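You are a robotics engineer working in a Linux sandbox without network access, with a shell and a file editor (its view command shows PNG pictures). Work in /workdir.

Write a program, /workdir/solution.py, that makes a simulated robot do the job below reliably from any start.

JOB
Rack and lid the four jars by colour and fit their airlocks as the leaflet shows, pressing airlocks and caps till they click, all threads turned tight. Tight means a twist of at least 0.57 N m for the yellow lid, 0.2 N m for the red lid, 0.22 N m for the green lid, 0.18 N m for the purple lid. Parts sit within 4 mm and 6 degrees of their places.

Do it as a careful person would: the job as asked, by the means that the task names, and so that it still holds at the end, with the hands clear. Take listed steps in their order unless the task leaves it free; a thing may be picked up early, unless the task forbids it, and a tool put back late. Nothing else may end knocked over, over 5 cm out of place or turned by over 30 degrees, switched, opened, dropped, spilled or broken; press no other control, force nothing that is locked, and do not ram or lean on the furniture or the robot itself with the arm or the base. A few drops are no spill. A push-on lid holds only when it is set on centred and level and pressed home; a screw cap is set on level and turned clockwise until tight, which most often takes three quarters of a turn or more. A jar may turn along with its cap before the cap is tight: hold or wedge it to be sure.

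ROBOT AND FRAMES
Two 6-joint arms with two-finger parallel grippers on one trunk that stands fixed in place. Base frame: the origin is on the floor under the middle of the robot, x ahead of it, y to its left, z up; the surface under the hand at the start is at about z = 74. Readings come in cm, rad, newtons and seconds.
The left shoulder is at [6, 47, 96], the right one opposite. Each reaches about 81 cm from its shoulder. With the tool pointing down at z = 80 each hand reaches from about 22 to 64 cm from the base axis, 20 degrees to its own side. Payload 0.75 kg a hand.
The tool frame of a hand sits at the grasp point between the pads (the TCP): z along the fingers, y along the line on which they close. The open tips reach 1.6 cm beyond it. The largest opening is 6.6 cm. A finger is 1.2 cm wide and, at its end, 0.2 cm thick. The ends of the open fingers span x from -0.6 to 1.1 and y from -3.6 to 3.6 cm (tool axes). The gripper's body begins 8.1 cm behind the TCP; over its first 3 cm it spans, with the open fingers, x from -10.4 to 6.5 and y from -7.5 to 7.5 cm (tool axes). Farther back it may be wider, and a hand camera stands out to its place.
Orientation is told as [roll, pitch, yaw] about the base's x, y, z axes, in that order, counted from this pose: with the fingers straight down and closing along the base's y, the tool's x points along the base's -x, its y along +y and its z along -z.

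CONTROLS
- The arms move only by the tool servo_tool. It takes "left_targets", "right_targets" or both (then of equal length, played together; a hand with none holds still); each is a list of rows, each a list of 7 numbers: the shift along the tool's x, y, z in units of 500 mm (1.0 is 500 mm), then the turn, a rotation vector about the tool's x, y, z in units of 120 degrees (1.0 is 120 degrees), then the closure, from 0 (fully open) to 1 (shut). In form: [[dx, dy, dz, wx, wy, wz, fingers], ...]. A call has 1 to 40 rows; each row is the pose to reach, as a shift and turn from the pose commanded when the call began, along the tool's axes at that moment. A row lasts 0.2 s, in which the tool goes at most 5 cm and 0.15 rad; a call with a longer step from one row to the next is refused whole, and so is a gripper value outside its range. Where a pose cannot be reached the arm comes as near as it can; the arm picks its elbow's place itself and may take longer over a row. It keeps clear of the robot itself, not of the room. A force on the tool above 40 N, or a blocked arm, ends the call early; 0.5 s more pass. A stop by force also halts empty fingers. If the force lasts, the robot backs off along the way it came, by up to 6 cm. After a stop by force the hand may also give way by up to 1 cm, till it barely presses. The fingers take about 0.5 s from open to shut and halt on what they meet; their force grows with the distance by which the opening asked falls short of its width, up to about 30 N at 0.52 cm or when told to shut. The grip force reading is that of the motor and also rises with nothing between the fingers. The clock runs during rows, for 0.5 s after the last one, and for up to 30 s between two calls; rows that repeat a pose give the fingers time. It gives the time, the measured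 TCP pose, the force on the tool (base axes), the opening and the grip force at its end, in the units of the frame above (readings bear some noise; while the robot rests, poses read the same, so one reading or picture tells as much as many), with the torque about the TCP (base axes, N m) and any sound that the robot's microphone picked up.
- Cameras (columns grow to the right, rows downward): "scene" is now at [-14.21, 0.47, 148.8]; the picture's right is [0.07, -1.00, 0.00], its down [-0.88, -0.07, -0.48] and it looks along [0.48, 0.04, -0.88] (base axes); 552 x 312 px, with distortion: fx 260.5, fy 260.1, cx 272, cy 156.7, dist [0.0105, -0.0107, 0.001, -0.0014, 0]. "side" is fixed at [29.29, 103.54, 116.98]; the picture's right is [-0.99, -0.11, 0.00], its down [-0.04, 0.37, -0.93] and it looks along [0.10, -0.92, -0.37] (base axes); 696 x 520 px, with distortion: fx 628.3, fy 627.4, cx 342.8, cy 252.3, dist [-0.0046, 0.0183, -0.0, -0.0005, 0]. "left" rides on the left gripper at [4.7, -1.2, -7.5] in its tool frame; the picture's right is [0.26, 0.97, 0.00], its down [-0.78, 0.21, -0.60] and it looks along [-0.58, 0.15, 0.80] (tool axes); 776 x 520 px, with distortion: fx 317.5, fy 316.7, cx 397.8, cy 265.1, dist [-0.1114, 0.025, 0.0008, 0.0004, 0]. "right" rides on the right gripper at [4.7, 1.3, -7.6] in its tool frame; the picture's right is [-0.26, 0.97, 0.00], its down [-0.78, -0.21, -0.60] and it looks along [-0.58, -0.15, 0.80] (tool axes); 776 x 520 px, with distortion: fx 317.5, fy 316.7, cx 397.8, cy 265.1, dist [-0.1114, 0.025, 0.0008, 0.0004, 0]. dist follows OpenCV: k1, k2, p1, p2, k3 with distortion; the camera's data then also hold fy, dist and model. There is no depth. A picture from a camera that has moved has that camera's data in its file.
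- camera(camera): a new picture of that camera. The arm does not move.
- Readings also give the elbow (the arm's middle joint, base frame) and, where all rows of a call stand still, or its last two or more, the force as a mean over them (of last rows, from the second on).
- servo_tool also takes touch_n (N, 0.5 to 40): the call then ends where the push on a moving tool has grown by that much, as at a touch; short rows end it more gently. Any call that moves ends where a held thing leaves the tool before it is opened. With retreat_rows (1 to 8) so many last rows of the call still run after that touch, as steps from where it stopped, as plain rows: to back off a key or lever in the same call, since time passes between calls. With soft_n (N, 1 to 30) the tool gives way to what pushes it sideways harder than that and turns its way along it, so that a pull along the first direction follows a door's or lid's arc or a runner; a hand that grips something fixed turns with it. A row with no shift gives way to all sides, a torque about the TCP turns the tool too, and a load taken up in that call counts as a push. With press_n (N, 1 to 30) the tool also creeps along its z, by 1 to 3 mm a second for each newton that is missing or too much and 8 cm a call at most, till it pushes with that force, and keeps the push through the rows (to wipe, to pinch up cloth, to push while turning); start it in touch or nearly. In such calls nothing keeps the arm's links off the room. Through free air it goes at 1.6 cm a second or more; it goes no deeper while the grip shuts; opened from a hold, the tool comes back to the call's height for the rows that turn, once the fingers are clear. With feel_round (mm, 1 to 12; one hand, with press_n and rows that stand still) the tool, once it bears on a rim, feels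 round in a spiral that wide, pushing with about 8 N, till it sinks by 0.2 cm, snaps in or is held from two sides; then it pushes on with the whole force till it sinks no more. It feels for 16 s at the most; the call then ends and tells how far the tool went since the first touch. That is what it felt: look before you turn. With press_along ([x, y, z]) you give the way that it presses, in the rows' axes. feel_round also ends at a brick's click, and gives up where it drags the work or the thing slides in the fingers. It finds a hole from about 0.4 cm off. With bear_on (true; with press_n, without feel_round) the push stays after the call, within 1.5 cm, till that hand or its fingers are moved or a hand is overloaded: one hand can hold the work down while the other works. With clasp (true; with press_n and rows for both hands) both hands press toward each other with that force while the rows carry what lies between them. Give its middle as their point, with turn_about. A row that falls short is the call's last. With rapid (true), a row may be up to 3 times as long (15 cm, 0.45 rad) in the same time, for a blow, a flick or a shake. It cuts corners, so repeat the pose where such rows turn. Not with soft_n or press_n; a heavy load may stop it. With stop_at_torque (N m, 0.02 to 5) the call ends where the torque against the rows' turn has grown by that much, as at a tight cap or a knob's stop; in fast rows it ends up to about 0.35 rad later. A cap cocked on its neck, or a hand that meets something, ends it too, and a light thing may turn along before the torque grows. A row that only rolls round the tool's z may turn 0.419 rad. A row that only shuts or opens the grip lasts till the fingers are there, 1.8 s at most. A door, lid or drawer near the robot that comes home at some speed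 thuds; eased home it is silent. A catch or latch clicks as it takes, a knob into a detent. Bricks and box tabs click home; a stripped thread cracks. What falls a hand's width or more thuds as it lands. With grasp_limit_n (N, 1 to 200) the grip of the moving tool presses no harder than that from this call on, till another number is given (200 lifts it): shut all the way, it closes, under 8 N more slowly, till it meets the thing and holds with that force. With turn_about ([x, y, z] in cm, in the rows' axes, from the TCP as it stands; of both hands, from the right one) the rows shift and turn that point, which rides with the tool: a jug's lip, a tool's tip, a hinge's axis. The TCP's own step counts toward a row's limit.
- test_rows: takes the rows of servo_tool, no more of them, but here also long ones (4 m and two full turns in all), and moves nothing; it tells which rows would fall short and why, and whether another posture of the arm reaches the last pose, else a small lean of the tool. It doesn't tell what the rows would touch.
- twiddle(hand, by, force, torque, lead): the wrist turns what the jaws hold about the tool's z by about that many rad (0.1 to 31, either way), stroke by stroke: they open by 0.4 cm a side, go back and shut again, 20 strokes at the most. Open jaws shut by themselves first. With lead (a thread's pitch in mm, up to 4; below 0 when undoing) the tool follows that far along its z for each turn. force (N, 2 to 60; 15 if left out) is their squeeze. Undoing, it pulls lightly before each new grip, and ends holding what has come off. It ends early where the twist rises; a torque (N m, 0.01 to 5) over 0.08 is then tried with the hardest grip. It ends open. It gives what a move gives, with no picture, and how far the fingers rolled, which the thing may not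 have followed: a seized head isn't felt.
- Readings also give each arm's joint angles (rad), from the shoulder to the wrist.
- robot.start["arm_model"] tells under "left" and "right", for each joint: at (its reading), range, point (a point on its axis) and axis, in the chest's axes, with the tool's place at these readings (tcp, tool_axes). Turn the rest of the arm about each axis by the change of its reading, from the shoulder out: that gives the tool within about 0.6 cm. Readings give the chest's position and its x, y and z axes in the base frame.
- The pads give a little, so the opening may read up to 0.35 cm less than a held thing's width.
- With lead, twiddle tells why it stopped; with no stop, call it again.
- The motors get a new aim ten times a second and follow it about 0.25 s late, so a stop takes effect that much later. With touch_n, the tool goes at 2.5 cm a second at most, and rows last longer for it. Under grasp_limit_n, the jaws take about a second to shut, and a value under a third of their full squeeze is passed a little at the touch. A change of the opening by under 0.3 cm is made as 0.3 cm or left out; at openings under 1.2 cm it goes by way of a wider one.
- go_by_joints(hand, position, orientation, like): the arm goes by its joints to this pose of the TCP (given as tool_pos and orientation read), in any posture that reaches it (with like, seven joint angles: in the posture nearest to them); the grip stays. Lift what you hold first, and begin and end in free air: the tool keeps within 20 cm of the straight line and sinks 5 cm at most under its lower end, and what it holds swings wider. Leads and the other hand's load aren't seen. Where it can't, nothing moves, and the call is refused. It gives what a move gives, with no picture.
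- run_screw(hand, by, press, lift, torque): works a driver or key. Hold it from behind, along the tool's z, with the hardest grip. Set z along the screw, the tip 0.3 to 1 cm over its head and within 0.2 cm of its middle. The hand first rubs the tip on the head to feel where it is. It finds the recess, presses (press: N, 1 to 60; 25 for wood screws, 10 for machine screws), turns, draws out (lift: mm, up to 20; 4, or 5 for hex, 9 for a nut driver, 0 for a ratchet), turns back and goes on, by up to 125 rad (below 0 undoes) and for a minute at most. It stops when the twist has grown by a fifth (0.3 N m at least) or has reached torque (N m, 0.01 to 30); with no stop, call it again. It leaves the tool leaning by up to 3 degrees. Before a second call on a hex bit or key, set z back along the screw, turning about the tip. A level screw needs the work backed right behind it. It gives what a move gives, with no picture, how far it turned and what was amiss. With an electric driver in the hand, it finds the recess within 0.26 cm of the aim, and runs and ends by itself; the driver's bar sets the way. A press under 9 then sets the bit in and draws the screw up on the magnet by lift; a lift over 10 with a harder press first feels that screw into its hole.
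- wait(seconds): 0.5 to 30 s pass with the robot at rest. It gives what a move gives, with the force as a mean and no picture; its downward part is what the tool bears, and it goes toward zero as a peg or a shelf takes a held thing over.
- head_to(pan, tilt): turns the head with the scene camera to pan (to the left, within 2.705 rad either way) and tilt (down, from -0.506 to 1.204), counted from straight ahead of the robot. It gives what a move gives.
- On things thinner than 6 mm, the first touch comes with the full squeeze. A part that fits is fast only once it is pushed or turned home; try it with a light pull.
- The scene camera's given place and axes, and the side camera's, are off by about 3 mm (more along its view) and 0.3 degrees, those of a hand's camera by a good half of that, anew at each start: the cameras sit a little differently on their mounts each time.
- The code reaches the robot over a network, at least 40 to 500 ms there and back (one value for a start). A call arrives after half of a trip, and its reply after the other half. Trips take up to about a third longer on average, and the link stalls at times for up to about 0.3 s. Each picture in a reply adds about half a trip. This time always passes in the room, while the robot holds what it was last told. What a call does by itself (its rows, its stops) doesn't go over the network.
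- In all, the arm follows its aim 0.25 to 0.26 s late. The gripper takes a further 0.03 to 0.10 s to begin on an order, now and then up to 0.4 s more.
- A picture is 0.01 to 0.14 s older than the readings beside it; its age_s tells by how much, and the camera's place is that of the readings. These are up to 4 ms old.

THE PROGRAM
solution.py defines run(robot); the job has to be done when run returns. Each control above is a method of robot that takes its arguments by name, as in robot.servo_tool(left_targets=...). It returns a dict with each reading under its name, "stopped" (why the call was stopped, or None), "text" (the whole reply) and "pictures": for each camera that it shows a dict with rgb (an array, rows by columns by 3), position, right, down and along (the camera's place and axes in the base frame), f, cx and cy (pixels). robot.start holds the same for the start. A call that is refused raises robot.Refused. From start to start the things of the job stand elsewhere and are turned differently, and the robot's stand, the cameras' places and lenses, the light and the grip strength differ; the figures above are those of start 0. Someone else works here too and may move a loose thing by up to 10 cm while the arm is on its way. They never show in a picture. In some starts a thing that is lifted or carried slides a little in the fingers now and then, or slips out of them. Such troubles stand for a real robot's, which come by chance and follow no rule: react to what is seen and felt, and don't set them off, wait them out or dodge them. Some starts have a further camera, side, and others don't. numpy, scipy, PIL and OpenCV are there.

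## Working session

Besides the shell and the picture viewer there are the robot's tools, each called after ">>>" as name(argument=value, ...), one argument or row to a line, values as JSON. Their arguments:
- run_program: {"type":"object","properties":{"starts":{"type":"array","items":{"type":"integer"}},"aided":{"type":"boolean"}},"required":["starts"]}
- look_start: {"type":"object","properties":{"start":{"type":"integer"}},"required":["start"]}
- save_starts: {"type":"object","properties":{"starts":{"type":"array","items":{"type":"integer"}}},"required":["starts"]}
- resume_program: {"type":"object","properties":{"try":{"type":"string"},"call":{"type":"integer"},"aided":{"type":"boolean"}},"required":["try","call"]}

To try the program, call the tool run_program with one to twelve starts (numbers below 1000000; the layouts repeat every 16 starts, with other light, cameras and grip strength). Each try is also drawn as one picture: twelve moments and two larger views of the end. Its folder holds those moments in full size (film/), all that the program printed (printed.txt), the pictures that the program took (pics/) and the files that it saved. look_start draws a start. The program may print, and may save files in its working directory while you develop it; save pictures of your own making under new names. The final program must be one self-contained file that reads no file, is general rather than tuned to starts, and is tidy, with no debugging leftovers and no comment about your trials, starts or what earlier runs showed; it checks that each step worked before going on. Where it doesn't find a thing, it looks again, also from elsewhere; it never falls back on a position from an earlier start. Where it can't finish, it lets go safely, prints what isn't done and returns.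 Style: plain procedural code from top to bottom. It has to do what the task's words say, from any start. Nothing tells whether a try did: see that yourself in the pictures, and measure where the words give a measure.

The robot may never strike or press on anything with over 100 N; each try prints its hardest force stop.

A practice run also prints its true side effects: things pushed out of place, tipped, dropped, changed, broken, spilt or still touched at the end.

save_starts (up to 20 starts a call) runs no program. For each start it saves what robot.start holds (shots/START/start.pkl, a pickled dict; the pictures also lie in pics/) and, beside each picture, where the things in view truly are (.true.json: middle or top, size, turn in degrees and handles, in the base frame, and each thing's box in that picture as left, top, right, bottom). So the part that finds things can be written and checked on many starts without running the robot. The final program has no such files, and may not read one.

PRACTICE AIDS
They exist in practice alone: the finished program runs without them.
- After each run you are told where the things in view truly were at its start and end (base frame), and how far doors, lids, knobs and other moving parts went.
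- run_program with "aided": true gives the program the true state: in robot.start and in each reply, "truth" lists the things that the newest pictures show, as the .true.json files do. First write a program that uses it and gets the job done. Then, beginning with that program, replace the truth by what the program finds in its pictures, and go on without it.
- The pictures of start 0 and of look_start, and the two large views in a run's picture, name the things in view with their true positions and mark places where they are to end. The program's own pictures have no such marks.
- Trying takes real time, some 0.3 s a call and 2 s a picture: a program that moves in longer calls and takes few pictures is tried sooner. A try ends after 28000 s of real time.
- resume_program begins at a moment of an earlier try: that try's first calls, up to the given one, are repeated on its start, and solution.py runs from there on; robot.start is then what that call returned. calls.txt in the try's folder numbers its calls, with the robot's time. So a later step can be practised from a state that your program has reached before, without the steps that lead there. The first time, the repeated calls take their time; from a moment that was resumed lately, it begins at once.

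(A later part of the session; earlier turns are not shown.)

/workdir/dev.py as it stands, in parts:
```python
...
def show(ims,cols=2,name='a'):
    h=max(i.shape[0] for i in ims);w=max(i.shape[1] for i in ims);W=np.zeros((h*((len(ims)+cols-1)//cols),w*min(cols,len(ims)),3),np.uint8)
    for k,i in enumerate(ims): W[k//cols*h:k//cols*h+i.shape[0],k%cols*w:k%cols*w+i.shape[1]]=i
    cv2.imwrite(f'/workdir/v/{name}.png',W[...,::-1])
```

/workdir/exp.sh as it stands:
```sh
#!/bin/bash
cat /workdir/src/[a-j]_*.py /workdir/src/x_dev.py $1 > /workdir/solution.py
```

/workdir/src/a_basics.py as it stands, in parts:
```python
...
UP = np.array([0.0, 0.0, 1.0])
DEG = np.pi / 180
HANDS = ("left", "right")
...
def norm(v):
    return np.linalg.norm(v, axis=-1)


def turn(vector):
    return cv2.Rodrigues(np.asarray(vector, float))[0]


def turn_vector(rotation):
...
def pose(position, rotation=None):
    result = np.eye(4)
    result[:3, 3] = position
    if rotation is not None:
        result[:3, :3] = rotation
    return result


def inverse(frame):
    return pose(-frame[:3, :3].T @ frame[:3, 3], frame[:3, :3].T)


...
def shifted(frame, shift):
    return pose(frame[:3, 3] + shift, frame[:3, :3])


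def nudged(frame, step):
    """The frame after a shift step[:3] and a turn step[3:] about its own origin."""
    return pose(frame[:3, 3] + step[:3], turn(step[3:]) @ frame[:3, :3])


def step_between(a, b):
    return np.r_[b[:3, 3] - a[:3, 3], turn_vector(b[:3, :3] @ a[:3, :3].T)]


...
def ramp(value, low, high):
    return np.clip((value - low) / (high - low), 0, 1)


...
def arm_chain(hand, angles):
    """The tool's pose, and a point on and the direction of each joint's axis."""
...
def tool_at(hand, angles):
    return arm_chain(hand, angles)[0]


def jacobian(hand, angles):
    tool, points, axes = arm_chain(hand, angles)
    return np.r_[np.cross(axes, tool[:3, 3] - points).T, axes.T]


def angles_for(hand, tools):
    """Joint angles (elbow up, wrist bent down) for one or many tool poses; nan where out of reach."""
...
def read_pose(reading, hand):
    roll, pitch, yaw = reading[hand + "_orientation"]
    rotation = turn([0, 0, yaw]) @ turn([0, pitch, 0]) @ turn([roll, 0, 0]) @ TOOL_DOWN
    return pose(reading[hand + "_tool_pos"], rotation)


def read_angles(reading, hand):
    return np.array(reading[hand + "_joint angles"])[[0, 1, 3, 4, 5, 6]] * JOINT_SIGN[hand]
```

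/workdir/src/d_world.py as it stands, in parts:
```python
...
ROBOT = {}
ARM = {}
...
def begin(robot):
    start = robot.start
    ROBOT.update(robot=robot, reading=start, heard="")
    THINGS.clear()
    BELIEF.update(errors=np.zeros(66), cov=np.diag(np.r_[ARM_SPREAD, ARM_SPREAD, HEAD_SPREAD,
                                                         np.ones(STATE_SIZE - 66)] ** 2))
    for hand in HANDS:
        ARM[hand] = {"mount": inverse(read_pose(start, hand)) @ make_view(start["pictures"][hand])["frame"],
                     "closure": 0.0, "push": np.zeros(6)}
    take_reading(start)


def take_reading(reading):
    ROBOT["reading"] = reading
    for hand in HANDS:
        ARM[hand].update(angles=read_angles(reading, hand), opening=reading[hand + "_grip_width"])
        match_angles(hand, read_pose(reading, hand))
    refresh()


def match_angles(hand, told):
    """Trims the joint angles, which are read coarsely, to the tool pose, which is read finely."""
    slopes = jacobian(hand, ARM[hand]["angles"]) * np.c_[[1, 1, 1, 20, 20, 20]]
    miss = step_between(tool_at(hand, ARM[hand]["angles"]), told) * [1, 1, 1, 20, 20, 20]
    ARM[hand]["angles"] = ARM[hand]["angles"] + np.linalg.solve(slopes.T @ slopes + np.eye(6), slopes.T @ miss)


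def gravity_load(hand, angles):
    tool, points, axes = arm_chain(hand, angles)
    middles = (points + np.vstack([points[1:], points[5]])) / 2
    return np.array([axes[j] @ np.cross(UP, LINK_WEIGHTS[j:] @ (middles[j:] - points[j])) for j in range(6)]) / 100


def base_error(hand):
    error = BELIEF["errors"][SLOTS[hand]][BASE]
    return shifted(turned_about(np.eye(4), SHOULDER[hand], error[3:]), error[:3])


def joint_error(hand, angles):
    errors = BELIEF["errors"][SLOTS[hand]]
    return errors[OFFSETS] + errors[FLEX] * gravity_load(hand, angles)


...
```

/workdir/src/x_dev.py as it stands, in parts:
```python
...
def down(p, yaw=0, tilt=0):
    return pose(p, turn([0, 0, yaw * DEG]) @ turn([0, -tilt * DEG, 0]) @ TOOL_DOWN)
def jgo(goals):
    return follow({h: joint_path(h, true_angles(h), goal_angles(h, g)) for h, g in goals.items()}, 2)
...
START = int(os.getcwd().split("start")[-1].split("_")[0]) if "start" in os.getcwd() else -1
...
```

View /workdir/v/a.png

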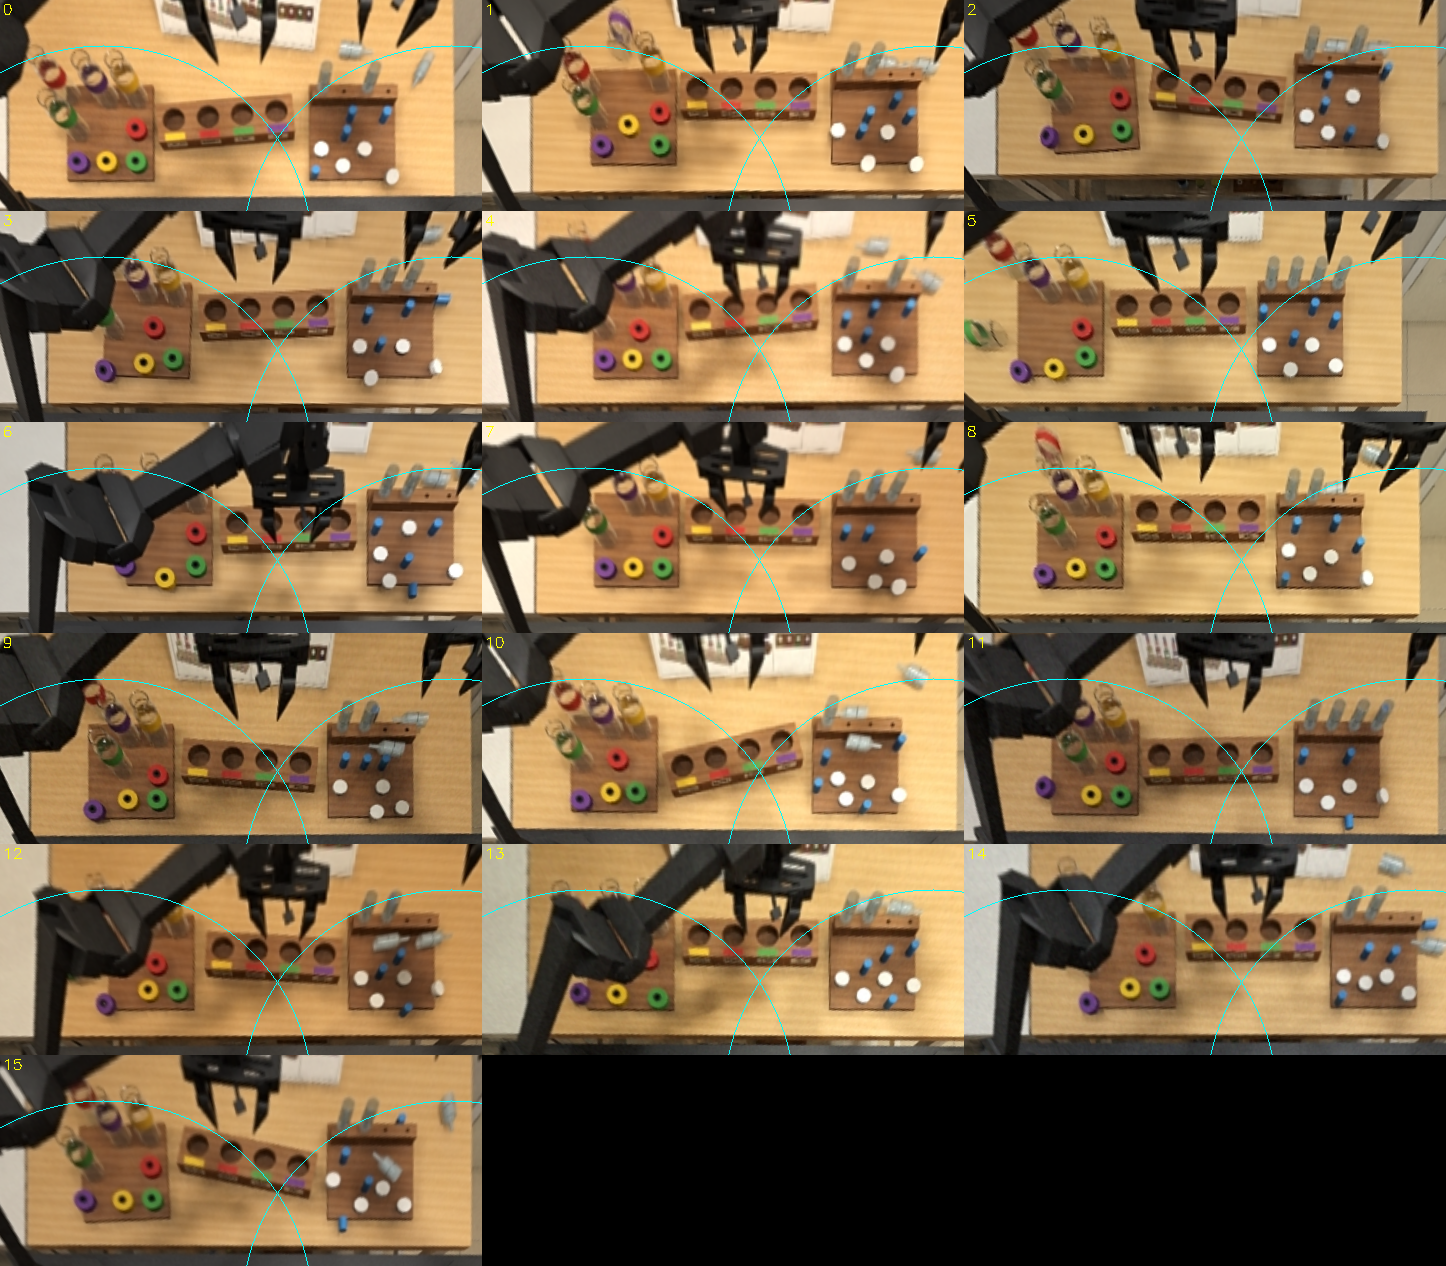

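```bash
cd /workdir && for d in 008_start0 008_start32; do echo $d; grep -E "wedge|leant" runs/$d/printed.txt | cut -c1-260 | sed -E 's/ +/ /g'; done
```

```text
008_start0
75 leant [34.3 27.35 86.4 ] q6 -0.90 F [11.8, -8.7, -0.2] T [0.22, 0.19, -0.07] w 5.1 [] ([34.4, 27.3, 85.9], 104.0, 5) ([34.4, 26.8, 80.7], 144.0, 5) ([34.0, 12.9, 75.8], -89.0, 0)
76 wedge 0.6 t6 0.08 [34.29 27.38 86.4 ] q6 -0.89 F [4.8, -4.7, 9.1] T [0.06, 0.46, 0.05] w 5.09 [] ([34.4, 27.3, 85.9], 104.0, 5) ([34.4, 26.8, 80.7], 143.0, 5) ([34.0, 12.9, 75.8], -89.0, 0)
77 wedge 0.6 t6 0.07 [34.26 27.43 86.41] q6 -0.78 F [0.3, -3.4, 9.2] T [0.21, 0.4, 0.04] w 5.09 [] ([34.3, 27.3, 85.9], 98.0, 5) ([34.3, 26.9, 80.7], 141.0, 5) ([34.0, 12.9, 75.8], -89.0, 0)
78 wedge 0.6 t6 0.17 [34.14 27.47 86.4 ] q6 -0.66 F [-7.9, 1.8, 4.0] T [-0.49, -0.03, 0.18] w 5.09 [] ([34.2, 27.3, 85.9], 91.0, 5) ([34.2, 26.9, 80.7], 136.0, 5) ([34.0, 12.9, 75.8], -89.0, 0)
79 wedge 0.6 t6 0.06 [34.12 27.47 86.39] q6 -0.55 F [-1.2, -0.8, 9.4] T [-0.17, -0.12, 0.07] w 5.09 [] ([34.2, 27.3, 85.9], 84.0, 5) ([34.1, 26.9, 80.7], 136.0, 5) ([34.0, 12.9, 75.8], -89.0, 0)
81 wedge 1.0 t6 0.05 [34.11 27.48 86.39] q6 -0.55 F [-1.8, -3.3, 3.9] T [-0.38, -0.42, 0.08] w 5.09 [] ([34.2, 27.3, 85.9], 84.0, 5) ([34.1, 26.9, 80.7], 135.0, 5) ([34.0, 12.9, 75.8], -89.0, 0)
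82 wedge 1.0 t6 0.01 [34.11 27.49 86.38] q6 -0.42 F [2.0, -6.3, 8.6] T [-0.08, 0.07, 0.01] w 5.09 [] ([34.2, 27.3, 85.8], 77.0, 5) ([34.1, 26.9, 80.7], 135.0, 5) ([34.0, 12.9, 75.8], -89.0, 0)
83 wedge 1.0 t6 0.09 [34.11 27.51 86.38] q6 -0.30 F [-6.3, -1.3, 5.6] T [-0.31, -0.28, 0.11] w 5.09 [] ([34.2, 27.3, 85.8], 70.0, 5) ([34.1, 26.9, 80.7], 133.0, 5) ([34.0, 12.9, 75.8], -89.0, 0)
84 wedge 1.0 t6 0.34 [34.13 27.52 86.37] q6 -0.20 F [2.7, -5.4, 12.6] T [0.15, 0.43, 0.31] w 5.09 [] ([34.2, 27.4, 85.8], 64.0, 5) ([34.1, 26.9, 80.7], 130.0, 5) ([34.0, 12.9, 75.8], -89.0, 0)
86 wedge 1.4 t6 0.00 [34.12 27.52 86.38] q6 -0.19 F [-1.6, -4.7, 3.0] T [-0.43, -0.36, 0.03] w 5.09 [] ([34.2, 27.4, 85.8], 64.0, 5) ([34.1, 26.9, 80.7], 129.0, 5) ([34.0, 12.9, 75.8], -89.0, 0)
87 wedge 1.4 t6 0.19 [34.12 27.57 86.37] q6 -0.08 F [-5.0, -3.2, 7.1] T [-0.52, -0.16, 0.21] w 5.09 [] ([34.2, 27.4, 85.8], 58.0, 5) ([34.1, 27.0, 80.7], 124.0, 5) ([34.0, 13.0, 75.8], -89.0, 0)
88 wedge 1.4 t6 0.26 [34.13 27.57 86.37] q6 0.03 F [3.6, -9.0, 13.9] T [0.18, 0.43, 0.23] w 5.09 [] ([34.2, 27.4, 85.8], 51.0, 5) ([34.1, 27.0, 80.7], 117.0, 5) ([34.0, 13.0, 75.8], -89.0, 0)
89 wedge 1.4 t6 0.19 [34.16 27.71 86.36] q6 0.15 F [-10.9, 4.0, 0.8] T [-0.48, -0.19, 0.21] w 5.09 [] ([34.3, 27.5, 85.8], 44.0, 5) ([34.2, 27.1, 80.7], 110.0, 5) ([34.0, 13.2, 75.8], -89.0, 0)
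91 wedge 1.8 t6 -0.05 [34.16 27.75 86.35] q6 0.16 F [8.6, -11.9, 12.0] T [0.09, 0.34, -0.07] w 5.09 [] ([34.3, 27.6, 85.8], 44.0, 5) ([34.2, 27.1, 80.7], 110.0, 5) ([34.0, 13.2, 75.8], -89.0, 0)
92 wedge 1.8 t6 0.32 [34.15 27.84 86.36] q6 0.26 F [-3.9, -3.4, 7.2] T [-0.59, 0.03, 0.33] w 5.09 [] ([34.2, 27.7, 85.8], 38.0, 5) ([34.2, 27.2, 80.7], 105.0, 5) ([34.0, 13.2, 75.8], -89.0, 0)
93 wedge 1.8 t6 0.20 [34.17 27.88 86.36] q6 0.38 F [4.1, -9.2, 11.4] T [0.05, 0.41, 0.17] w 5.09 [] ([34.2, 27.7, 85.9], 32.0, 5) ([34.2, 27.2, 80.7], 98.0, 5) ([34.0, 13.2, 75.8], -89.0, 0)
94 wedge 1.8 t6 0.18 [34.16 28.05 86.38] q6 0.49 F [-5.2, -2.7, 5.5] T [-0.35, 0.05, 0.19] w 5.09 [] ([34.2, 27.8, 85.9], 25.0, 6) ([34.2, 27.3, 80.7], 91.0, 6) ([34.0, 13.3, 75.8], -89.0, 0)
008_start32
74 leant [34.39 27.35 86.51] q6 -0.92 F [12.2, -8.4, -0.1] T [0.35, 0.21, -0.07] w 5.17 [] ([34.1, 27.2, 85.8], 110.0, 5) ([34.1, 26.7, 80.7], -177.0, 5) ([33.6, 12.9, 75.8], -90.0, 0)
75 wedge 0.6 t6 0.18 [34.44 27.44 86.53] q6 -0.92 F [-1.0, -6.5, 26.4] T [-0.7, 0.25, 0.17] w 5.17 [] ([34.1, 27.2, 85.8], 110.0, 5) ([34.1, 26.7, 80.7], -177.0, 5) ([33.6, 12.9, 75.8], -90.0, 0)
76 wedge 0.6 t6 0.65 [34.39 27.56 86.49] q6 -0.83 F [2.5, -10.7, 27.1] T [-0.64, 0.43, 0.63] w 5.17 [] ([34.0, 27.4, 85.8], 105.0, 5) ([34.0, 26.9, 80.7], 178.0, 5) ([33.6, 12.9, 75.8], -90.0, 0)
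77 wedge 0.6 t6 0.51 [34.38 27.59 86.48] q6 -0.74 F [-2.1, -11.0, 20.7] T [-0.86, -0.2, 0.53] w 5.17 [] ([34.0, 27.4, 85.8], 100.0, 5) ([34.0, 27.0, 80.7], 173.0, 5) ([33.6, 13.0, 75.8], -90.0, 0)
78 wedge 0.6 t6 0.87 [34.34 27.79 86.48] q6 -0.65 F [-0.9, -7.1, 26.2] T [-0.54, 0.35, 0.86] w 5.17 [] ([34.0, 27.7, 85.8], 94.0, 5) ([33.9, 27.3, 80.7], 168.0, 5) ([33.5, 13.3, 75.8], -90.0, 0)
80 wedge 1.0 t6 0.23 [34.25 27.96 86.45] q6 -0.64 F [-4.1, -10.3, 17.9] T [-1.07, -0.35, 0.26] w 5.17 [] ([33.9, 27.9, 85.8], 93.0, 4) ([33.9, 27.5, 80.7], 167.0, 5) ([33.4, 13.5, 75.8], -90.0, 0)
81 wedge 1.0 t6 0.88 [34.31 28.14 86.37] q6 -0.57 F [-2.0, -9.9, 25.6] T [-1.04, -0.01, 0.89] w 5.17 [] ([33.9, 28.1, 85.8], 89.0, 5) ([33.9, 27.7, 80.7], 164.0, 5) ([33.4, 13.8, 75.8], -90.0, 0)
82 wedge 1.0 t6 0.45 [34.34 28.39 86.31] q6 -0.47 F [-2.6, -12.5, 23.1] T [-0.79, -0.19, 0.46] w 5.17 [] ([34.0, 28.4, 85.8], 83.0, 5) ([33.9, 28.0, 80.7], 158.0, 5) ([33.3, 14.0, 75.8], -90.0, 0)
83 wedge 1.0 t6 0.52 [34.26 28.65 86.26] q6 -0.36 F [5.4, -16.6, 28.5] T [-0.3, 0.46, 0.52] w 5.2 [] ([33.9, 28.7, 85.8], 76.0, 5) ([33.9, 28.2, 80.7], 151.0, 5) ([33.3, 14.2, 75.8], -91.0, 0)
85 wedge 1.4 t6 0.17 [34.23 29.07 86.23] q6 -0.35 F [-1.0, -11.9, 19.5] T [-0.74, -0.12, 0.18] w 5.2 [] ([33.9, 29.2, 85.8], 75.0, 4) ([33.9, 28.8, 80.7], 150.0, 4) ([33.2, 14.8, 75.8], -91.0, 0)
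86 wedge 1.4 t6 0.71 [34.24 29.22 86.18] q6 -0.26 F [0.0, -13.5, 29.7] T [-0.71, 0.59, 0.74] w 5.2 [] ([33.8, 29.3, 85.8], 70.0, 4) ([33.8, 28.9, 80.6], 144.0, 4) ([33.2, 15.1, 75.8], -91.0, 0)
87 wedge 1.4 t6 0.67 [33.99 29.39 86.2 ] q6 -0.17 F [-2.1, -13.1, 22.8] T [-1.12, 0.53, 0.72] w 5.2 [] ([33.6, 29.6, 85.8], 64.0, 6) ([33.7, 29.0, 80.7], 139.0, 6) ([33.2, 15.1, 75.8], -91.0, 0)
88 wedge 1.4 t6 0.43 [33.89 29.72 86.16] q6 -0.05 F [-0.4, -12.5, 24.0] T [-1.05, 0.19, 0.48] w 5.2 [] ([33.6, 30.0, 85.9], 57.0, 8) ([33.7, 29.2, 80.8], 132.0, 8) ([33.2, 15.1, 75.8], -91.0, 0)
90 wedge 1.8 t6 0.17 [33.76 30.02 86.13] q6 -0.05 F [1.1, -14.9, 24.6] T [-1.11, 0.28, 0.23] w 5.2 [] ([33.4, 30.3, 85.9], 56.0, 10) ([33.7, 29.4, 80.8], 132.0, 11) ([33.2, 15.1, 75.8], -91.0, 0)
91 wedge 1.8 t6 0.39 [33.79 30.65 86.09] q6 0.04 F [-3.0, -9.3, 24.7] T [-0.95, 0.44, 0.47] w 5.22 [] ([33.4, 31.0, 85.9], 50.0, 12) ([33.8, 29.9, 80.8], 125.0, 12) ([33.3, 15.6, 75.8], -91.0, 0)
92 wedge 1.8 t6 0.55 [33.7 30.89 86.1 ] q6 0.14 F [-4.2, -12.6, 20.5] T [-1.14, 0.14, 0.62] w 5.22 [] ([33.4, 31.3, 85.9], 44.0, 15) ([33.7, 30.0, 80.9], 120.0, 15) ([33.3, 15.6, 75.8], -91.0, 0)
93 wedge 1.8 t6 0.91 [33.64 31.24 86.04] q6 0.23 F [2.1, -17.3, 26.7] T [-0.96, 0.15, 0.98] w 5.22 [] ([33.3, 31.6, 85.9], 39.0, 15) ([33.6, 30.3, 80.9], 115.0, 15) ([32.6, 15.9, 75.8], -94.0, 0)
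```

```bash
cd /workdir && cp -r src src_old && cat > src/f_motion.py <<'E'


# ---------------------------------------------------------------- moving
# The joints are soft springs with friction. Their torques tell how far each lags behind its command,
# so commands are led ahead by what friction and a wanted push will take.

STIFFNESS = np.array([180.0, 143.0, 280.0, 55.0, 110.0, 30.0])
FRICTION = np.array([0.38, 2.2, 1.55, 0.11, 0.33, 0.06])
UNBORNE = np.array([0.0, 0.45, 0.15, 0.0, 0.0, 0.0])
SAG = np.array([0.0, 0.002, 0.0015, 0.008, 0.008, 0.0])
FULL_OPENING = 6.6
TUNE = {"relax": 1, "drift": 0.05, "lead": 1.0}


def push_torques(hand, angles, push):
    """The joint torques with which the tool pushes down by so many N."""
    return -push * jacobian(hand, angles)[2] / 100


def motor_torques(hand):
    angles, push = ARM[hand]["angles"], ARM[hand]["push"]
    _, points, axes = arm_chain(hand, angles)
    force, moment = ROBOT["reading"][hand + "_ft_force"] - push * UP, ROBOT["reading"][hand + "_wrist_torque"]
    return push_torques(hand, angles, push) - np.cross(axes, points[4] - points) @ force / 100 - axes @ moment


def command_for(hand, angles, torques):
    return tool_at(hand, angles + torques / STIFFNESS - SAG * gravity_load(hand, angles))


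def spring_torques(hand):
    """The joint torques that the lag behind the command tells; steadier than the motors' own."""
    angles = ARM[hand]["angles"]
    return np.nan_to_num(angles_for(hand, ARM[hand]["command"]) - angles + SAG * gravity_load(hand, angles)) * STIFFNESS


def reckon_command(hand, added_doubt):
    """Blends the command as it was sent with the one that the torques tell."""
    arm = ARM[hand]
    felt = command_for(hand, arm["angles"], motor_torques(hand))
    doubt = arm["doubt"] + added_doubt
    gain = doubt / (doubt + (300 if arm["push"] or arm["bound"] else 1))
    arm.update(command=nudged(arm["command"], gain * step_between(arm["command"], felt)), doubt=doubt * (1 - gain))


def send_commands(commands, **options):
    """One servo call for one hand or both; steps that are too long are split. False if it was stopped."""
    rows = {hand: [ARM[hand]["command"]] for hand in commands}
    for poses in zip(*commands.values()):
        steps = [step_between(rows[hand][-1], command) for hand, command in zip(commands, poses)]
        parts = int(max(max(norm(step[:3]) / 4.8, norm(step[3:]) / 0.145) for step in steps)) + 1
        for hand, step in zip(commands, steps):
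            rows[hand] += [nudged(rows[hand][-1], step * (i + 1) / parts) for i in range(parts)]
    for hand, poses in rows.items():
        options[hand + "_targets"] = [[*map(float, np.r_[step[:3, 3] / 50, turn_vector(step[:3, :3]) / (120 * DEG)]),
                                       ARM[hand]["closure"]] for step in inverse(poses[0]) @ poses[1:41]]
    reading = ROBOT["robot"].servo_tool(**options)
    ROBOT["heard"] += reading["text"]
    take_reading(reading)
    for hand, poses in rows.items():
        moved = step_between(poses[0], poses[-1])
        ARM[hand]["command"] = poses[:41][-1]
        reckon_command(hand, TUNE["drift"] + (norm(moved[:3]) / 15) ** 2 + norm(moved[3:]) ** 2)
    if reading["stopped"]:
        for hand in HANDS:
            ARM[hand]["push"] = 0.0
            reckon_command(hand, 1e6)
    return not reading["stopped"]


def commands_along(hand, path, pushes):
    """Commanded poses that lead the soft arm along true joint angles while it pushes down so hard."""
    last = ARM[hand]["angles"]
    side = np.clip((spring_torques(hand) + UNBORNE) / FRICTION, -1, 1) * (ARM[hand]["push"] == 0)
    commands = []
    for angles, push in zip(path, pushes):
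        motor = angles - joint_error(hand, angles)
        side = np.clip(side + (motor - last) / 0.0015, -1, 1)
        torques = push_torques(hand, angles, push) if push else side * FRICTION * TUNE["lead"] - UNBORNE
        commands.append(command_for(hand, motor, torques))
        last = motor
    return commands + [commands[-1] if pushes[-1] or not TUNE["relax"] else command_for(hand, last, -UNBORNE)]


def follow(paths, rest=1, push=0.0):
    """Leads the hands along paths of true joint angles. False if that is impossible or was stopped."""
    if any(np.isnan(path).any() for path in paths.values()):
        return False
    count = max(len(path) for path in paths.values()) + rest
    commands = {}
    for hand, path in paths.items():
        pushes = ARM[hand]["push"] + (push - ARM[hand]["push"]) * ramp(np.arange(count), -1, min(3, count - 1))
        commands[hand] = np.array(commands_along(hand, list(path) + [path[-1]] * (count - len(path)), pushes))
        ARM[hand]["push"] = push
    return all(send_commands({hand: poses[rows] for hand, poses in commands.items()})
               for rows in np.array_split(np.arange(count + 1), count // 24 + 1))


def goal_angles(hand, tools):
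    """The true joint angles at which the hand truly has these poses."""
    return angles_for(hand, inverse(base_error(hand)) @ tools)


def line_path(hand, start, end, speed):
    """Joint angles along a straight line at about this many cm a second."""
    step = step_between(start, end)
    count = int(max(norm(step[:3]) / (0.2 * speed), norm(step[3:]) / min(0.1, 0.025 * speed))) + 1
    return goal_angles(hand, np.array([nudged(start, step * (i + 1) / count) for i in range(count)]))


def go_straight(hand, goal, speed=10.0, rest=1, push=0.0):
    return follow({hand: line_path(hand, ARM[hand]["tool"], goal, speed)}, rest, push)


def settle(hand, goal, within=0.08, tries=3):
    """Repeats small corrections till the hand rests at the goal."""
    for _ in range(tries):
        miss = step_between(ARM[hand]["tool"], goal)
        if norm(miss[:3] * [1, 1, 0.5]) < within and norm(miss[3:]) < 0.15 * within:
            break
        go_straight(hand, goal, 3.0, 2)


def set_opening(hand, opening):
    ARM[hand]["closure"] = float(np.clip(1 - opening / FULL_OPENING, 0, 1))
    send_commands({hand: [ARM[hand]["command"]]})


def joint_path(hand, start, end, speed=18.0):
    probes = [tool_at(hand, start + (end - start) * s) for s in np.linspace(0, 1, 7)]
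    steps = np.array([step_between(a, b) for a, b in zip(probes, probes[1:])])
    count = int(6 * max(norm(steps[:, :3]).max() / (0.2 * speed), norm(steps[:, 3:]).max() / 0.12)) + 1
    return start + (end - start) * np.c_[np.r_[0.3, 1:count + 1] / count]
E
python3 - <<'E'
import re
p='/workdir/src/d_world.py';s=open(p).read()
s=s.replace('''"closure": 0.0, "push": np.zeros(6)}''','''"command": read_pose(start, hand), "doubt": 10.0, "closure": 0.0, "push": 0.0, "bound": False}''')
open(p,'w').write(s)
E
cat > ex/e6.py <<'E'
def experiment(robot):
    begin(robot); out = open("out.txt", "w")
    for h in HANDS: reckon_command(h, 100)
    rng = np.random.default_rng(START)
    for base in ({"left": down([33, 10, 92], -50, 30), "right": down([36, -22, 88], 45, 0)}, {"left": down([33, 28, 94], -30, 0), "right": down([34, 2, 92], 60, 40)}):
        jgo(base); jgo(base)
        for relax, drift, lead, rest in ((0, 1e4, 1, 0), (0, .05, 1, 0), (1, .05, 1, 1), (1, .05, 1, 2), (1, .05, 1, 4), (1, .05, 1.1, 2), (1, .05, .9, 4)):
            TUNE.update(relax=relax, drift=drift, lead=lead); E = []; D = []; t0 = time.time()
            for i in range(12):
                g = {h: shifted(base[h], rng.normal(size=3) * [.15, .15, .1] + [0, 0, (2, .8, .3, .3)[i % 4]]) for h in HANDS}
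                follow({h: line_path(h, ARM[h]["tool"], g[h], 4) for h in HANDS}, rest)
                a = {h: ARM[h]["tool"].copy() for h in HANDS}
                E.append([step_between(g[h], a[h]) for h in HANDS])
                if i % 2:
                    take_reading(robot.wait(seconds=1.5)); D.append([step_between(a[h], ARM[h]["tool"])[:3] for h in HANDS])
            E = np.array(E) * [10, 10, 10, 57, 57, 57]; D = np.array(D) * 10
            print(relax, drift, lead, rest, "rms", np.sqrt((E ** 2).mean(0))[:, :3].ravel(), "rot", norm(np.sqrt((E ** 2).mean(0))[:, 3:]), "drift", np.sqrt((D ** 2).mean(0)).ravel(), "%.0fs" % (time.time() - t0), file=out, flush=True)
E
./exp.sh ex/e6.py
```

```text
(no output)
```

>>> run_program(
  starts=[0,16],
  aided=true,
)

```text
start 0: the program ran to its end; ended at 508 s after 256 calls; force stops 0; side effects: none; picture: runs/010_start0/film.png
truly, at the start (base frame, cm): jar rack middle [41.4, 13.1, 75.8], turned -85.0 degrees; yellow banded jar middle [48.4, 37.2, 80.5], turned -90.0 degrees; blue float middle [42.7, -20.2, 76.7], turned 79.0 degrees; red banded jar middle [49.5, 55.4, 80.5], turned -96.0 degrees; blue float middle [37.7, -18.7, 76.7], turned -24.0 degrees; green banded jar middle [39.6, 52.8, 80.5], turned -90.0 degrees; blue float middle [27.3, -10.5, 76.7], turned 173.0 degrees; purple banded jar middle [48.4, 45.0, 80.5], turned -90.0 degrees; blue float middle [42.5, -29.2, 76.7], turned -116.0 degrees; yellow lid middle [30.8, 45.0, 75.9], turned -90.0 degrees; clear airlock middle [48.1, -12.3, 79.8], turned -90.0 degrees; white dust cap middle [34.1, -12.3, 75.6], turned -90.0 degrees; red lid middle [39.6, 37.2, 75.9], turned -90.0 degrees; clear airlock middle [61.0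, -22.1, 75.6], turned 172.0 degrees; white dust cap middle [29.6, -18.1, 75.6], turned -90.0 degrees; green lid middle [30.8, 37.2, 75.9], turned -90.0 degrees
truly, at the end (base frame, cm): jar rack middle [41.4, 13.1, 75.8], turned -85.0 degrees; yellow banded jar middle [48.4, 37.2, 80.5], turned -90.0 degrees; blue float middle [42.7, -20.2, 76.7], turned 79.0 degrees; red banded jar middle [49.5, 55.4, 80.5], turned -96.0 degrees; blue float middle [37.7, -18.7, 76.7], turned -24.0 degrees; green banded jar middle [39.6, 52.8, 80.5], turned -90.0 degrees; blue float middle [27.3, -10.5, 76.7], turned 173.0 degrees; purple banded jar middle [48.4, 45.0, 80.5], turned -90.0 degrees; blue float middle [42.5, -29.2, 76.7], turned -116.0 degrees; yellow lid middle [30.8, 45.0, 75.9], turned -90.0 degrees; clear airlock middle [48.1, -12.3, 79.8], turned -90.0 degrees; white dust cap middle [34.1, -12.3, 75.6], turned -90.0 degrees; red lid middle [39.6, 37.2, 75.9], turned -90.0 degrees; clear airlock middle [61.0, -22.1, 75.6], turned 172.0 degrees; white dust cap middle [29.6, -18.1, 75.6], turned -90.0 degrees; green lid middle [30.8, 37.2, 75.9], turned -90.0 degrees

start 16: the program ran to its end; ended at 487 s after 256 calls; force stops 0; side effects: none; picture: runs/010_start16/film.png
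truly, at the start (base frame, cm): jar rack middle [41.4, 13.1, 75.8], turned -85.0 degrees; yellow banded jar middle [48.4, 37.2, 80.5], turned -90.0 degrees; blue float middle [42.7, -20.2, 76.7], turned 79.0 degrees; red banded jar middle [49.5, 55.4, 80.5], turned -96.0 degrees; blue float middle [37.7, -18.7, 76.7], turned -25.0 degrees; green banded jar middle [39.6, 52.8, 80.5], turned -90.0 degrees; blue float middle [27.3, -10.5, 76.7], turned 173.0 degrees; purple banded jar middle [48.4, 45.0, 80.5], turned -90.0 degrees; blue float middle [42.5, -29.2, 76.7], turned -116.0 degrees; yellow lid middle [30.8, 45.0, 75.9], turned -90.0 degrees; clear airlock middle [48.1, -12.3, 79.8], turned -90.0 degrees; white dust cap middle [34.1, -12.3, 75.6], turned -90.0 degrees; red lid middle [39.6, 37.2, 75.9], turned -90.0 degrees; clear airlock middle [61.0, -22.1, 75.6], turned 172.0 degrees; white dust cap middle [29.6, -18.1, 75.6], turned -90.0 degrees; green lid middle [30.8, 37.2, 75.9], turned -90.0 degrees
truly, at the end (base frame, cm): jar rack middle [41.4, 13.1, 75.8], turned -85.0 degrees; yellow banded jar middle [48.4, 37.2, 80.5], turned -90.0 degrees; blue float middle [42.7, -20.2, 76.7], turned 79.0 degrees; red banded jar middle [49.5, 55.4, 80.5], turned -96.0 degrees; blue float middle [37.7, -18.7, 76.7], turned -25.0 degrees; green banded jar middle [39.6, 52.8, 80.5], turned -90.0 degrees; blue float middle [27.3, -10.5, 76.7], turned 173.0 degrees; purple banded jar middle [48.4, 45.0, 80.5], turned -90.0 degrees; blue float middle [42.5, -29.2, 76.7], turned -116.0 degrees; yellow lid middle [30.8, 45.0, 75.9], turned -90.0 degrees; clear airlock middle [48.1, -12.3, 79.8], turned -90.0 degrees; white dust cap middle [34.1, -12.3, 75.6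], turned -90.0 degrees; red lid middle [39.6, 37.2, 75.9], turned -90.0 degrees; clear airlock middle [61.0, -22.1, 75.6], turned 172.0 degrees; white dust cap middle [29.6, -18.1, 75.6], turned -90.0 degrees; green lid middle [30.8, 37.2, 75.9], turned -90.0 degrees
```

```bash
cd /workdir && cat runs/010*/out.txt
```

```text
0 10000.0 1 0 rms [0.86 0.8  1.61 0.73 1.17 1.51] rot [0.36 0.37] drift [0.52 0.28 0.69 0.37 0.26 0.82] 19s
0 0.05 1 0 rms [0.74 0.79 1.68 1.11 0.83 1.35] rot [0.31 0.32] drift [0.41 0.3  0.73 0.26 0.23 0.61] 19s
1 0.05 1 1 rms [0.85 1.13 2.11 0.58 0.66 1.48] rot [0.34 0.19] drift [0.1  0.2  0.25 0.23 0.25 0.07] 20s
1 0.05 1 2 rms [0.79 0.98 1.56 1.04 0.96 1.04] rot [0.26 0.29] drift [0.4  0.23 0.26 0.46 0.31 0.15] 22s
1 0.05 1 4 rms [0.77 0.74 1.5  0.55 0.74 1.17] rot [0.26 0.24] drift [0.14 0.18 0.28 0.23 0.21 0.2 ] 23s
1 0.05 1.1 2 rms [1.08 0.9  1.07 0.64 1.11 1.26] rot [0.26 0.26] drift [0.16 0.26 0.39 0.11 0.36 0.3 ] 19s
1 0.05 0.9 4 rms [1.08 0.81 1.74 1.11 0.55 1.16] rot [0.27 0.23] drift [0.15 0.21 0.24 0.29 0.22 0.31] 20s
0 10000.0 1 0 rms [1.04 1.02 1.22 1.24 0.65 2.13] rot [0.33 0.44] drift [0.52 0.2  0.61 0.33 0.37 0.7 ] 16s
0 0.05 1 0 rms [0.66 0.99 0.99 0.92 1.35 1.93] rot [0.31 0.39] drift [0.66 0.44 0.46 0.35 0.37 0.57] 17s
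1 0.05 1 1 rms [1.2  1.01 1.03 1.19 0.87 1.99] rot [0.29 0.31] drift [0.17 0.1  0.14 0.12 0.16 0.18] 16s
1 0.05 1 2 rms [0.74 0.85 0.86 0.67 0.74 2.19] rot [0.27 0.31] drift [0.21 0.26 0.28 0.14 0.32 0.48] 18s
1 0.05 1 4 rms [0.92 0.68 1.11 0.72 0.52 1.71] rot [0.24 0.31] drift [0.12 0.09 0.14 0.13 0.14 0.32] 19s
1 0.05 1.1 2 rms [1.03 0.6  1.34 0.97 0.9  1.44] rot [0.35 0.26] drift [0.2  0.13 0.15 0.15 0.21 0.32] 18s
1 0.05 0.9 4 rms [0.97 0.81 1.02 0.97 0.7  2.31] rot [0.34 0.36] drift [0.25 0.08 0.1  0.19 0.27 0.35] 22s
0 10000.0 1 0 rms [1.11 0.59 1.98 0.8  0.76 1.54] rot [0.39 0.38] drift [0.28 0.22 0.65 0.25 0.28 0.51] 18s
0 0.05 1 0 rms [0.53 0.66 1.44 0.57 0.57 0.85] rot [0.38 0.3 ] drift [0.36 0.25 0.55 0.25 0.3  0.47] 18s
1 0.05 1 1 rms [1.03 0.91 1.79 0.65 0.49 1.05] rot [0.31 0.27] drift [0.15 0.18 0.21 0.12 0.18 0.14] 19s
1 0.05 1 2 rms [0.66 0.51 1.29 0.64 0.78 0.84] rot [0.26 0.27] drift [0.28 0.16 0.15 0.17 0.17 0.2 ] 21s
1 0.05 1 4 rms [0.64 0.8  1.35 0.51 0.57 0.82] rot [0.33 0.21] drift [0.22 0.18 0.26 0.15 0.12 0.15] 24s
1 0.05 1.1 2 rms [0.8  0.27 1.1  0.51 0.49 1.04] rot [0.29 0.33] drift [0.24 0.14 0.21 0.31 0.24 0.22] 18s
1 0.05 0.9 4 rms [0.51 0.84 1.51 0.6  0.72 0.94] rot [0.28 0.22] drift [0.24 0.22 0.2  0.2  0.26 0.2 ] 19s
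0 10000.0 1 0 rms [0.81 0.77 1.14 0.67 0.46 2.12] rot [0.41 0.44] drift [0.49 0.44 0.54 0.38 0.38 0.98] 15s
0 0.05 1 0 rms [0.56 0.65 0.96 0.69 0.62 1.74] rot [0.29 0.26] drift [0.36 0.27 0.45 0.33 0.44 0.72] 17s
1 0.05 1 1 rms [0.47 0.51 0.98 1.01 0.6  1.7 ] rot [0.22 0.3 ] drift [0.21 0.24 0.21 0.18 0.2  0.18] 16s
1 0.05 1 2 rms [0.56 0.54 0.87 0.75 0.53 1.83] rot [0.21 0.37] drift [0.16 0.14 0.28 0.15 0.31 0.48] 17s
1 0.05 1 4 rms [0.56 0.7  0.82 0.62 0.65 1.41] rot [0.25 0.35] drift [0.18 0.16 0.22 0.23 0.22 0.27] 19s
1 0.05 1.1 2 rms [0.44 0.65 0.66 0.77 0.69 1.2 ] rot [0.19 0.27] drift [0.08 0.15 0.11 0.28 0.38 0.44] 16s
1 0.05 0.9 4 rms [0.46 0.46 1.14 0.77 0.56 2.31] rot [0.23 0.29] drift [0.15 0.12 0.14 0.23 0.1  0.24] 19s
```

```bash
cd /workdir && cat > t13.py <<'E'
from dev import *
import matplotlib
E
python3 t13.py 2>&1 | tail -1; cat > t13.py <<'E'
from dev import *
ims=[]
for run in ('010_start0','010_start16'):
  L=pickle.load(open(f'runs/{run}/log.pkl','rb'))
  for h in HANDS:
    def ang(r):
        ARM[h]={'angles':read_angles(r,h)};match_angles(h,read_pose(r,h));return ARM[h]['angles']
    C=read_pose(L[0][2],h);q0=ang(L[0][2]);rows=[];seg=0
    for name,kw,r in L[1:]:
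        q=ang(r)
        if name=='servo_tool':
            T=np.array(kw[h+'_targets']);cs=[C@pose(t[:3]*50,turn(t[3:6]*120*DEG)) for t in T];C=cs[-1]
            if abs(q-q0).max()>.15: seg+=1
            else: rows.append((seg,*(q-q0),*(angles_for(h,cs[-2])-q),len(T)))
        q0=q
    rows=np.array(rows)
    for j in range(6):
        im=np.full((240,240,3),255,np.uint8);cv2.line(im,(120,0),(120,240),(200,200,200));cv2.line(im,(0,120),(240,120),(200,200,200));cv2.rectangle(im,(0,0),(239,239),(0,0,0))
        sc=[.008,.03,.012,.012,.012,.008][j]
        for r in rows: cv2.circle(im,(int(120+np.clip(r[1+j]/.02,-1,1)*115),int(120-r[7+j]/sc*120)),2,(255,0,0) if r[0]==rows[0,0] else (0,0,255),-1)
        cv2.putText(im,f'{h} q{j+1} +-{sc}',(3,12),0,.4,(0,0,0));ims.append(im)
show(ims,6)
E
python3 t13.py
```

```text
ModuleNotFoundError: No module named 'matplotlib'
```

View /workdir/v/a.png

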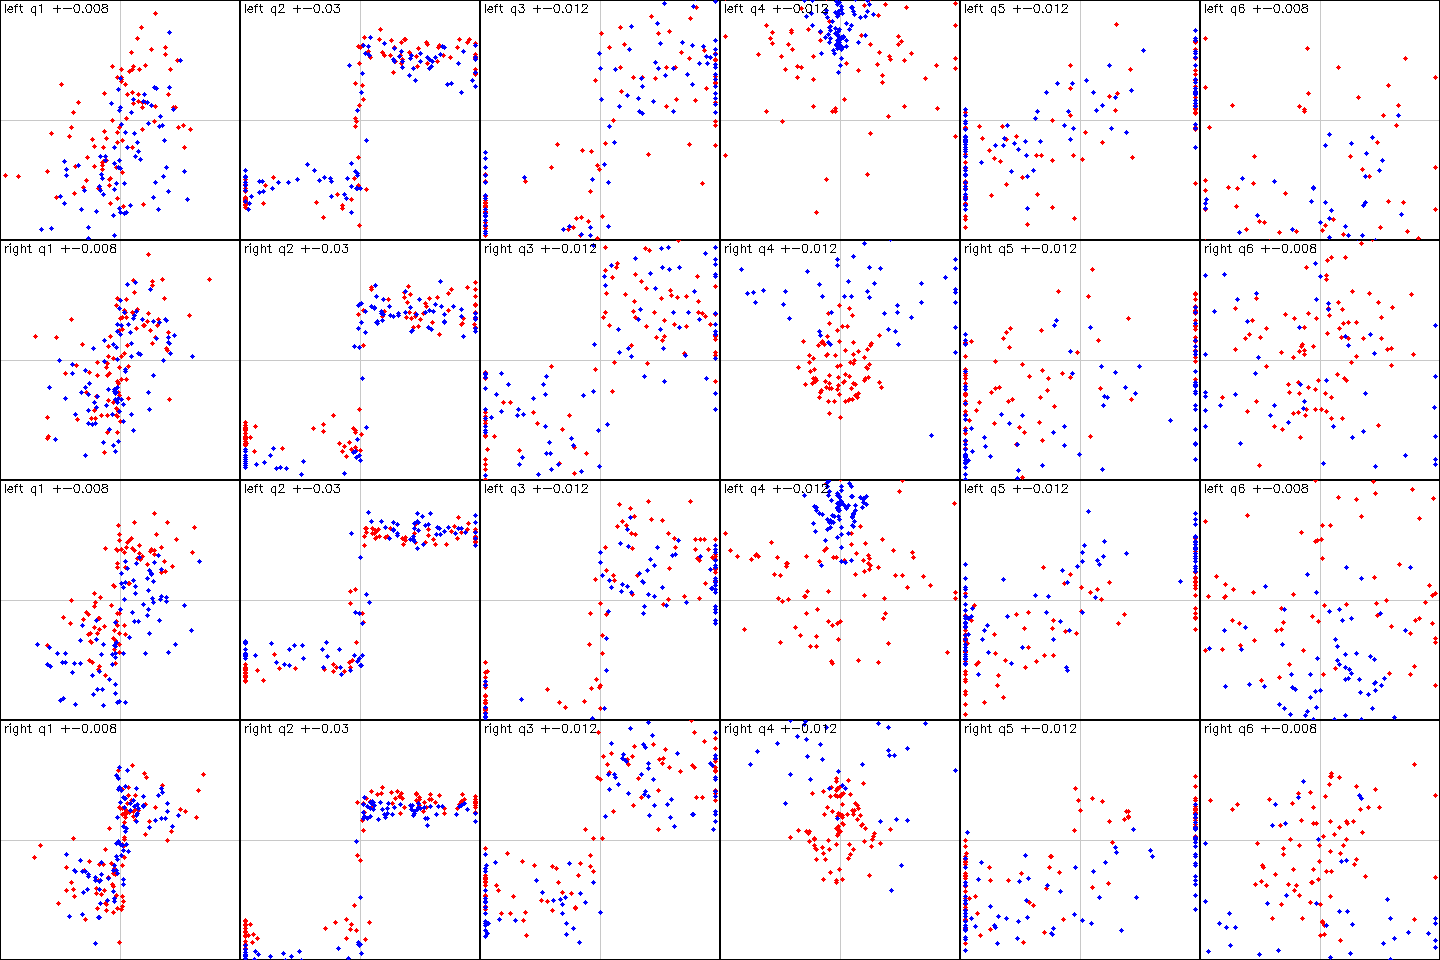

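```bash
cd /workdir && cat > t13.py <<'E'
from dev import *
ims=[]
for run in ('010_start16',):
  L=pickle.load(open(f'runs/{run}/log.pkl','rb'))
  for h in HANDS:
    def ang(r):
        ARM[h]={'angles':read_angles(r,h),'push':0.};match_angles(h,read_pose(r,h));ROBOT['reading']=r;return ARM[h]['angles']
    C=read_pose(L[0][2],h);rows=[]
    for name,kw,r in L[1:]:
        q=ang(r)
        if name=='servo_tool':
            T=np.array(kw[h+'_targets']);cs=[C@pose(t[:3]*50,turn(t[3:6]*120*DEG)) for t in T];C=cs[-1]
        rows.append((name=='wait',*step_between(C,command_for(h,q,motor_torques(h))),r['t']))
    rows=np.array(rows)[2:128]
    for j in range(6):
        im=np.full((160,720,3),255,np.uint8);cv2.line(im,(0,80),(720,80),(200,200,200));cv2.rectangle(im,(0,0),(719,159),(0,0,0))
        sc=[.3,.3,.3,.012,.012,.012][j];m=rows[:,1+j].mean()
        for i,r in enumerate(rows): cv2.circle(im,(int(i*5.6+5),int(80-(r[1+j]-m)/sc*80)),2,(255,0,0) if r[0] else (0,0,255),-1)
        cv2.putText(im,f'{h} {j} +-{sc} mean {m:.3f}',(3,12),0,.4,(0,0,0));ims.append(im)
    x=rows[:,1:7]-rows[:,1:7].mean(0);print(x.std(0)*[10,10,10,1e3,1e3,1e3]);print(np.corrcoef(x.T)); print(np.diff(x,axis=0)[rows[1:,0]>0].std(0)*[10,10,10,1e3,1e3,1e3])
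show(ims,2)
E
python3 t13.py
```

```text
[0.61 0.6  0.95 2.83 3.66 4.08]
[[ 1.    0.37  0.17 -0.15  0.17  0.36]
 [ 0.37  1.   -0.23  0.03  0.27  0.4 ]
 [ 0.17 -0.23  1.   -0.49 -0.42 -0.09]
 [-0.15  0.03 -0.49  1.    0.07 -0.31]
 [ 0.17  0.27 -0.42  0.07  1.    0.65]
 [ 0.36  0.4  -0.09 -0.31  0.65  1.  ]]
[0.64 0.61 1.3  2.82 2.8  3.02]
[0.54 0.53 0.81 2.37 2.98 3.31]
[[ 1.   -0.2   0.36  0.07 -0.03 -0.21]
 [-0.2   1.    0.1   0.17 -0.25  0.03]
 [ 0.36  0.1   1.    0.37 -0.49 -0.04]
 [ 0.07  0.17  0.37  1.   -0.36 -0.19]
 [-0.03 -0.25 -0.49 -0.36  1.   -0.11]
 [-0.21  0.03 -0.04 -0.19 -0.11  1.  ]]
[0.52 0.52 0.81 2.15 2.14 2.48]
```

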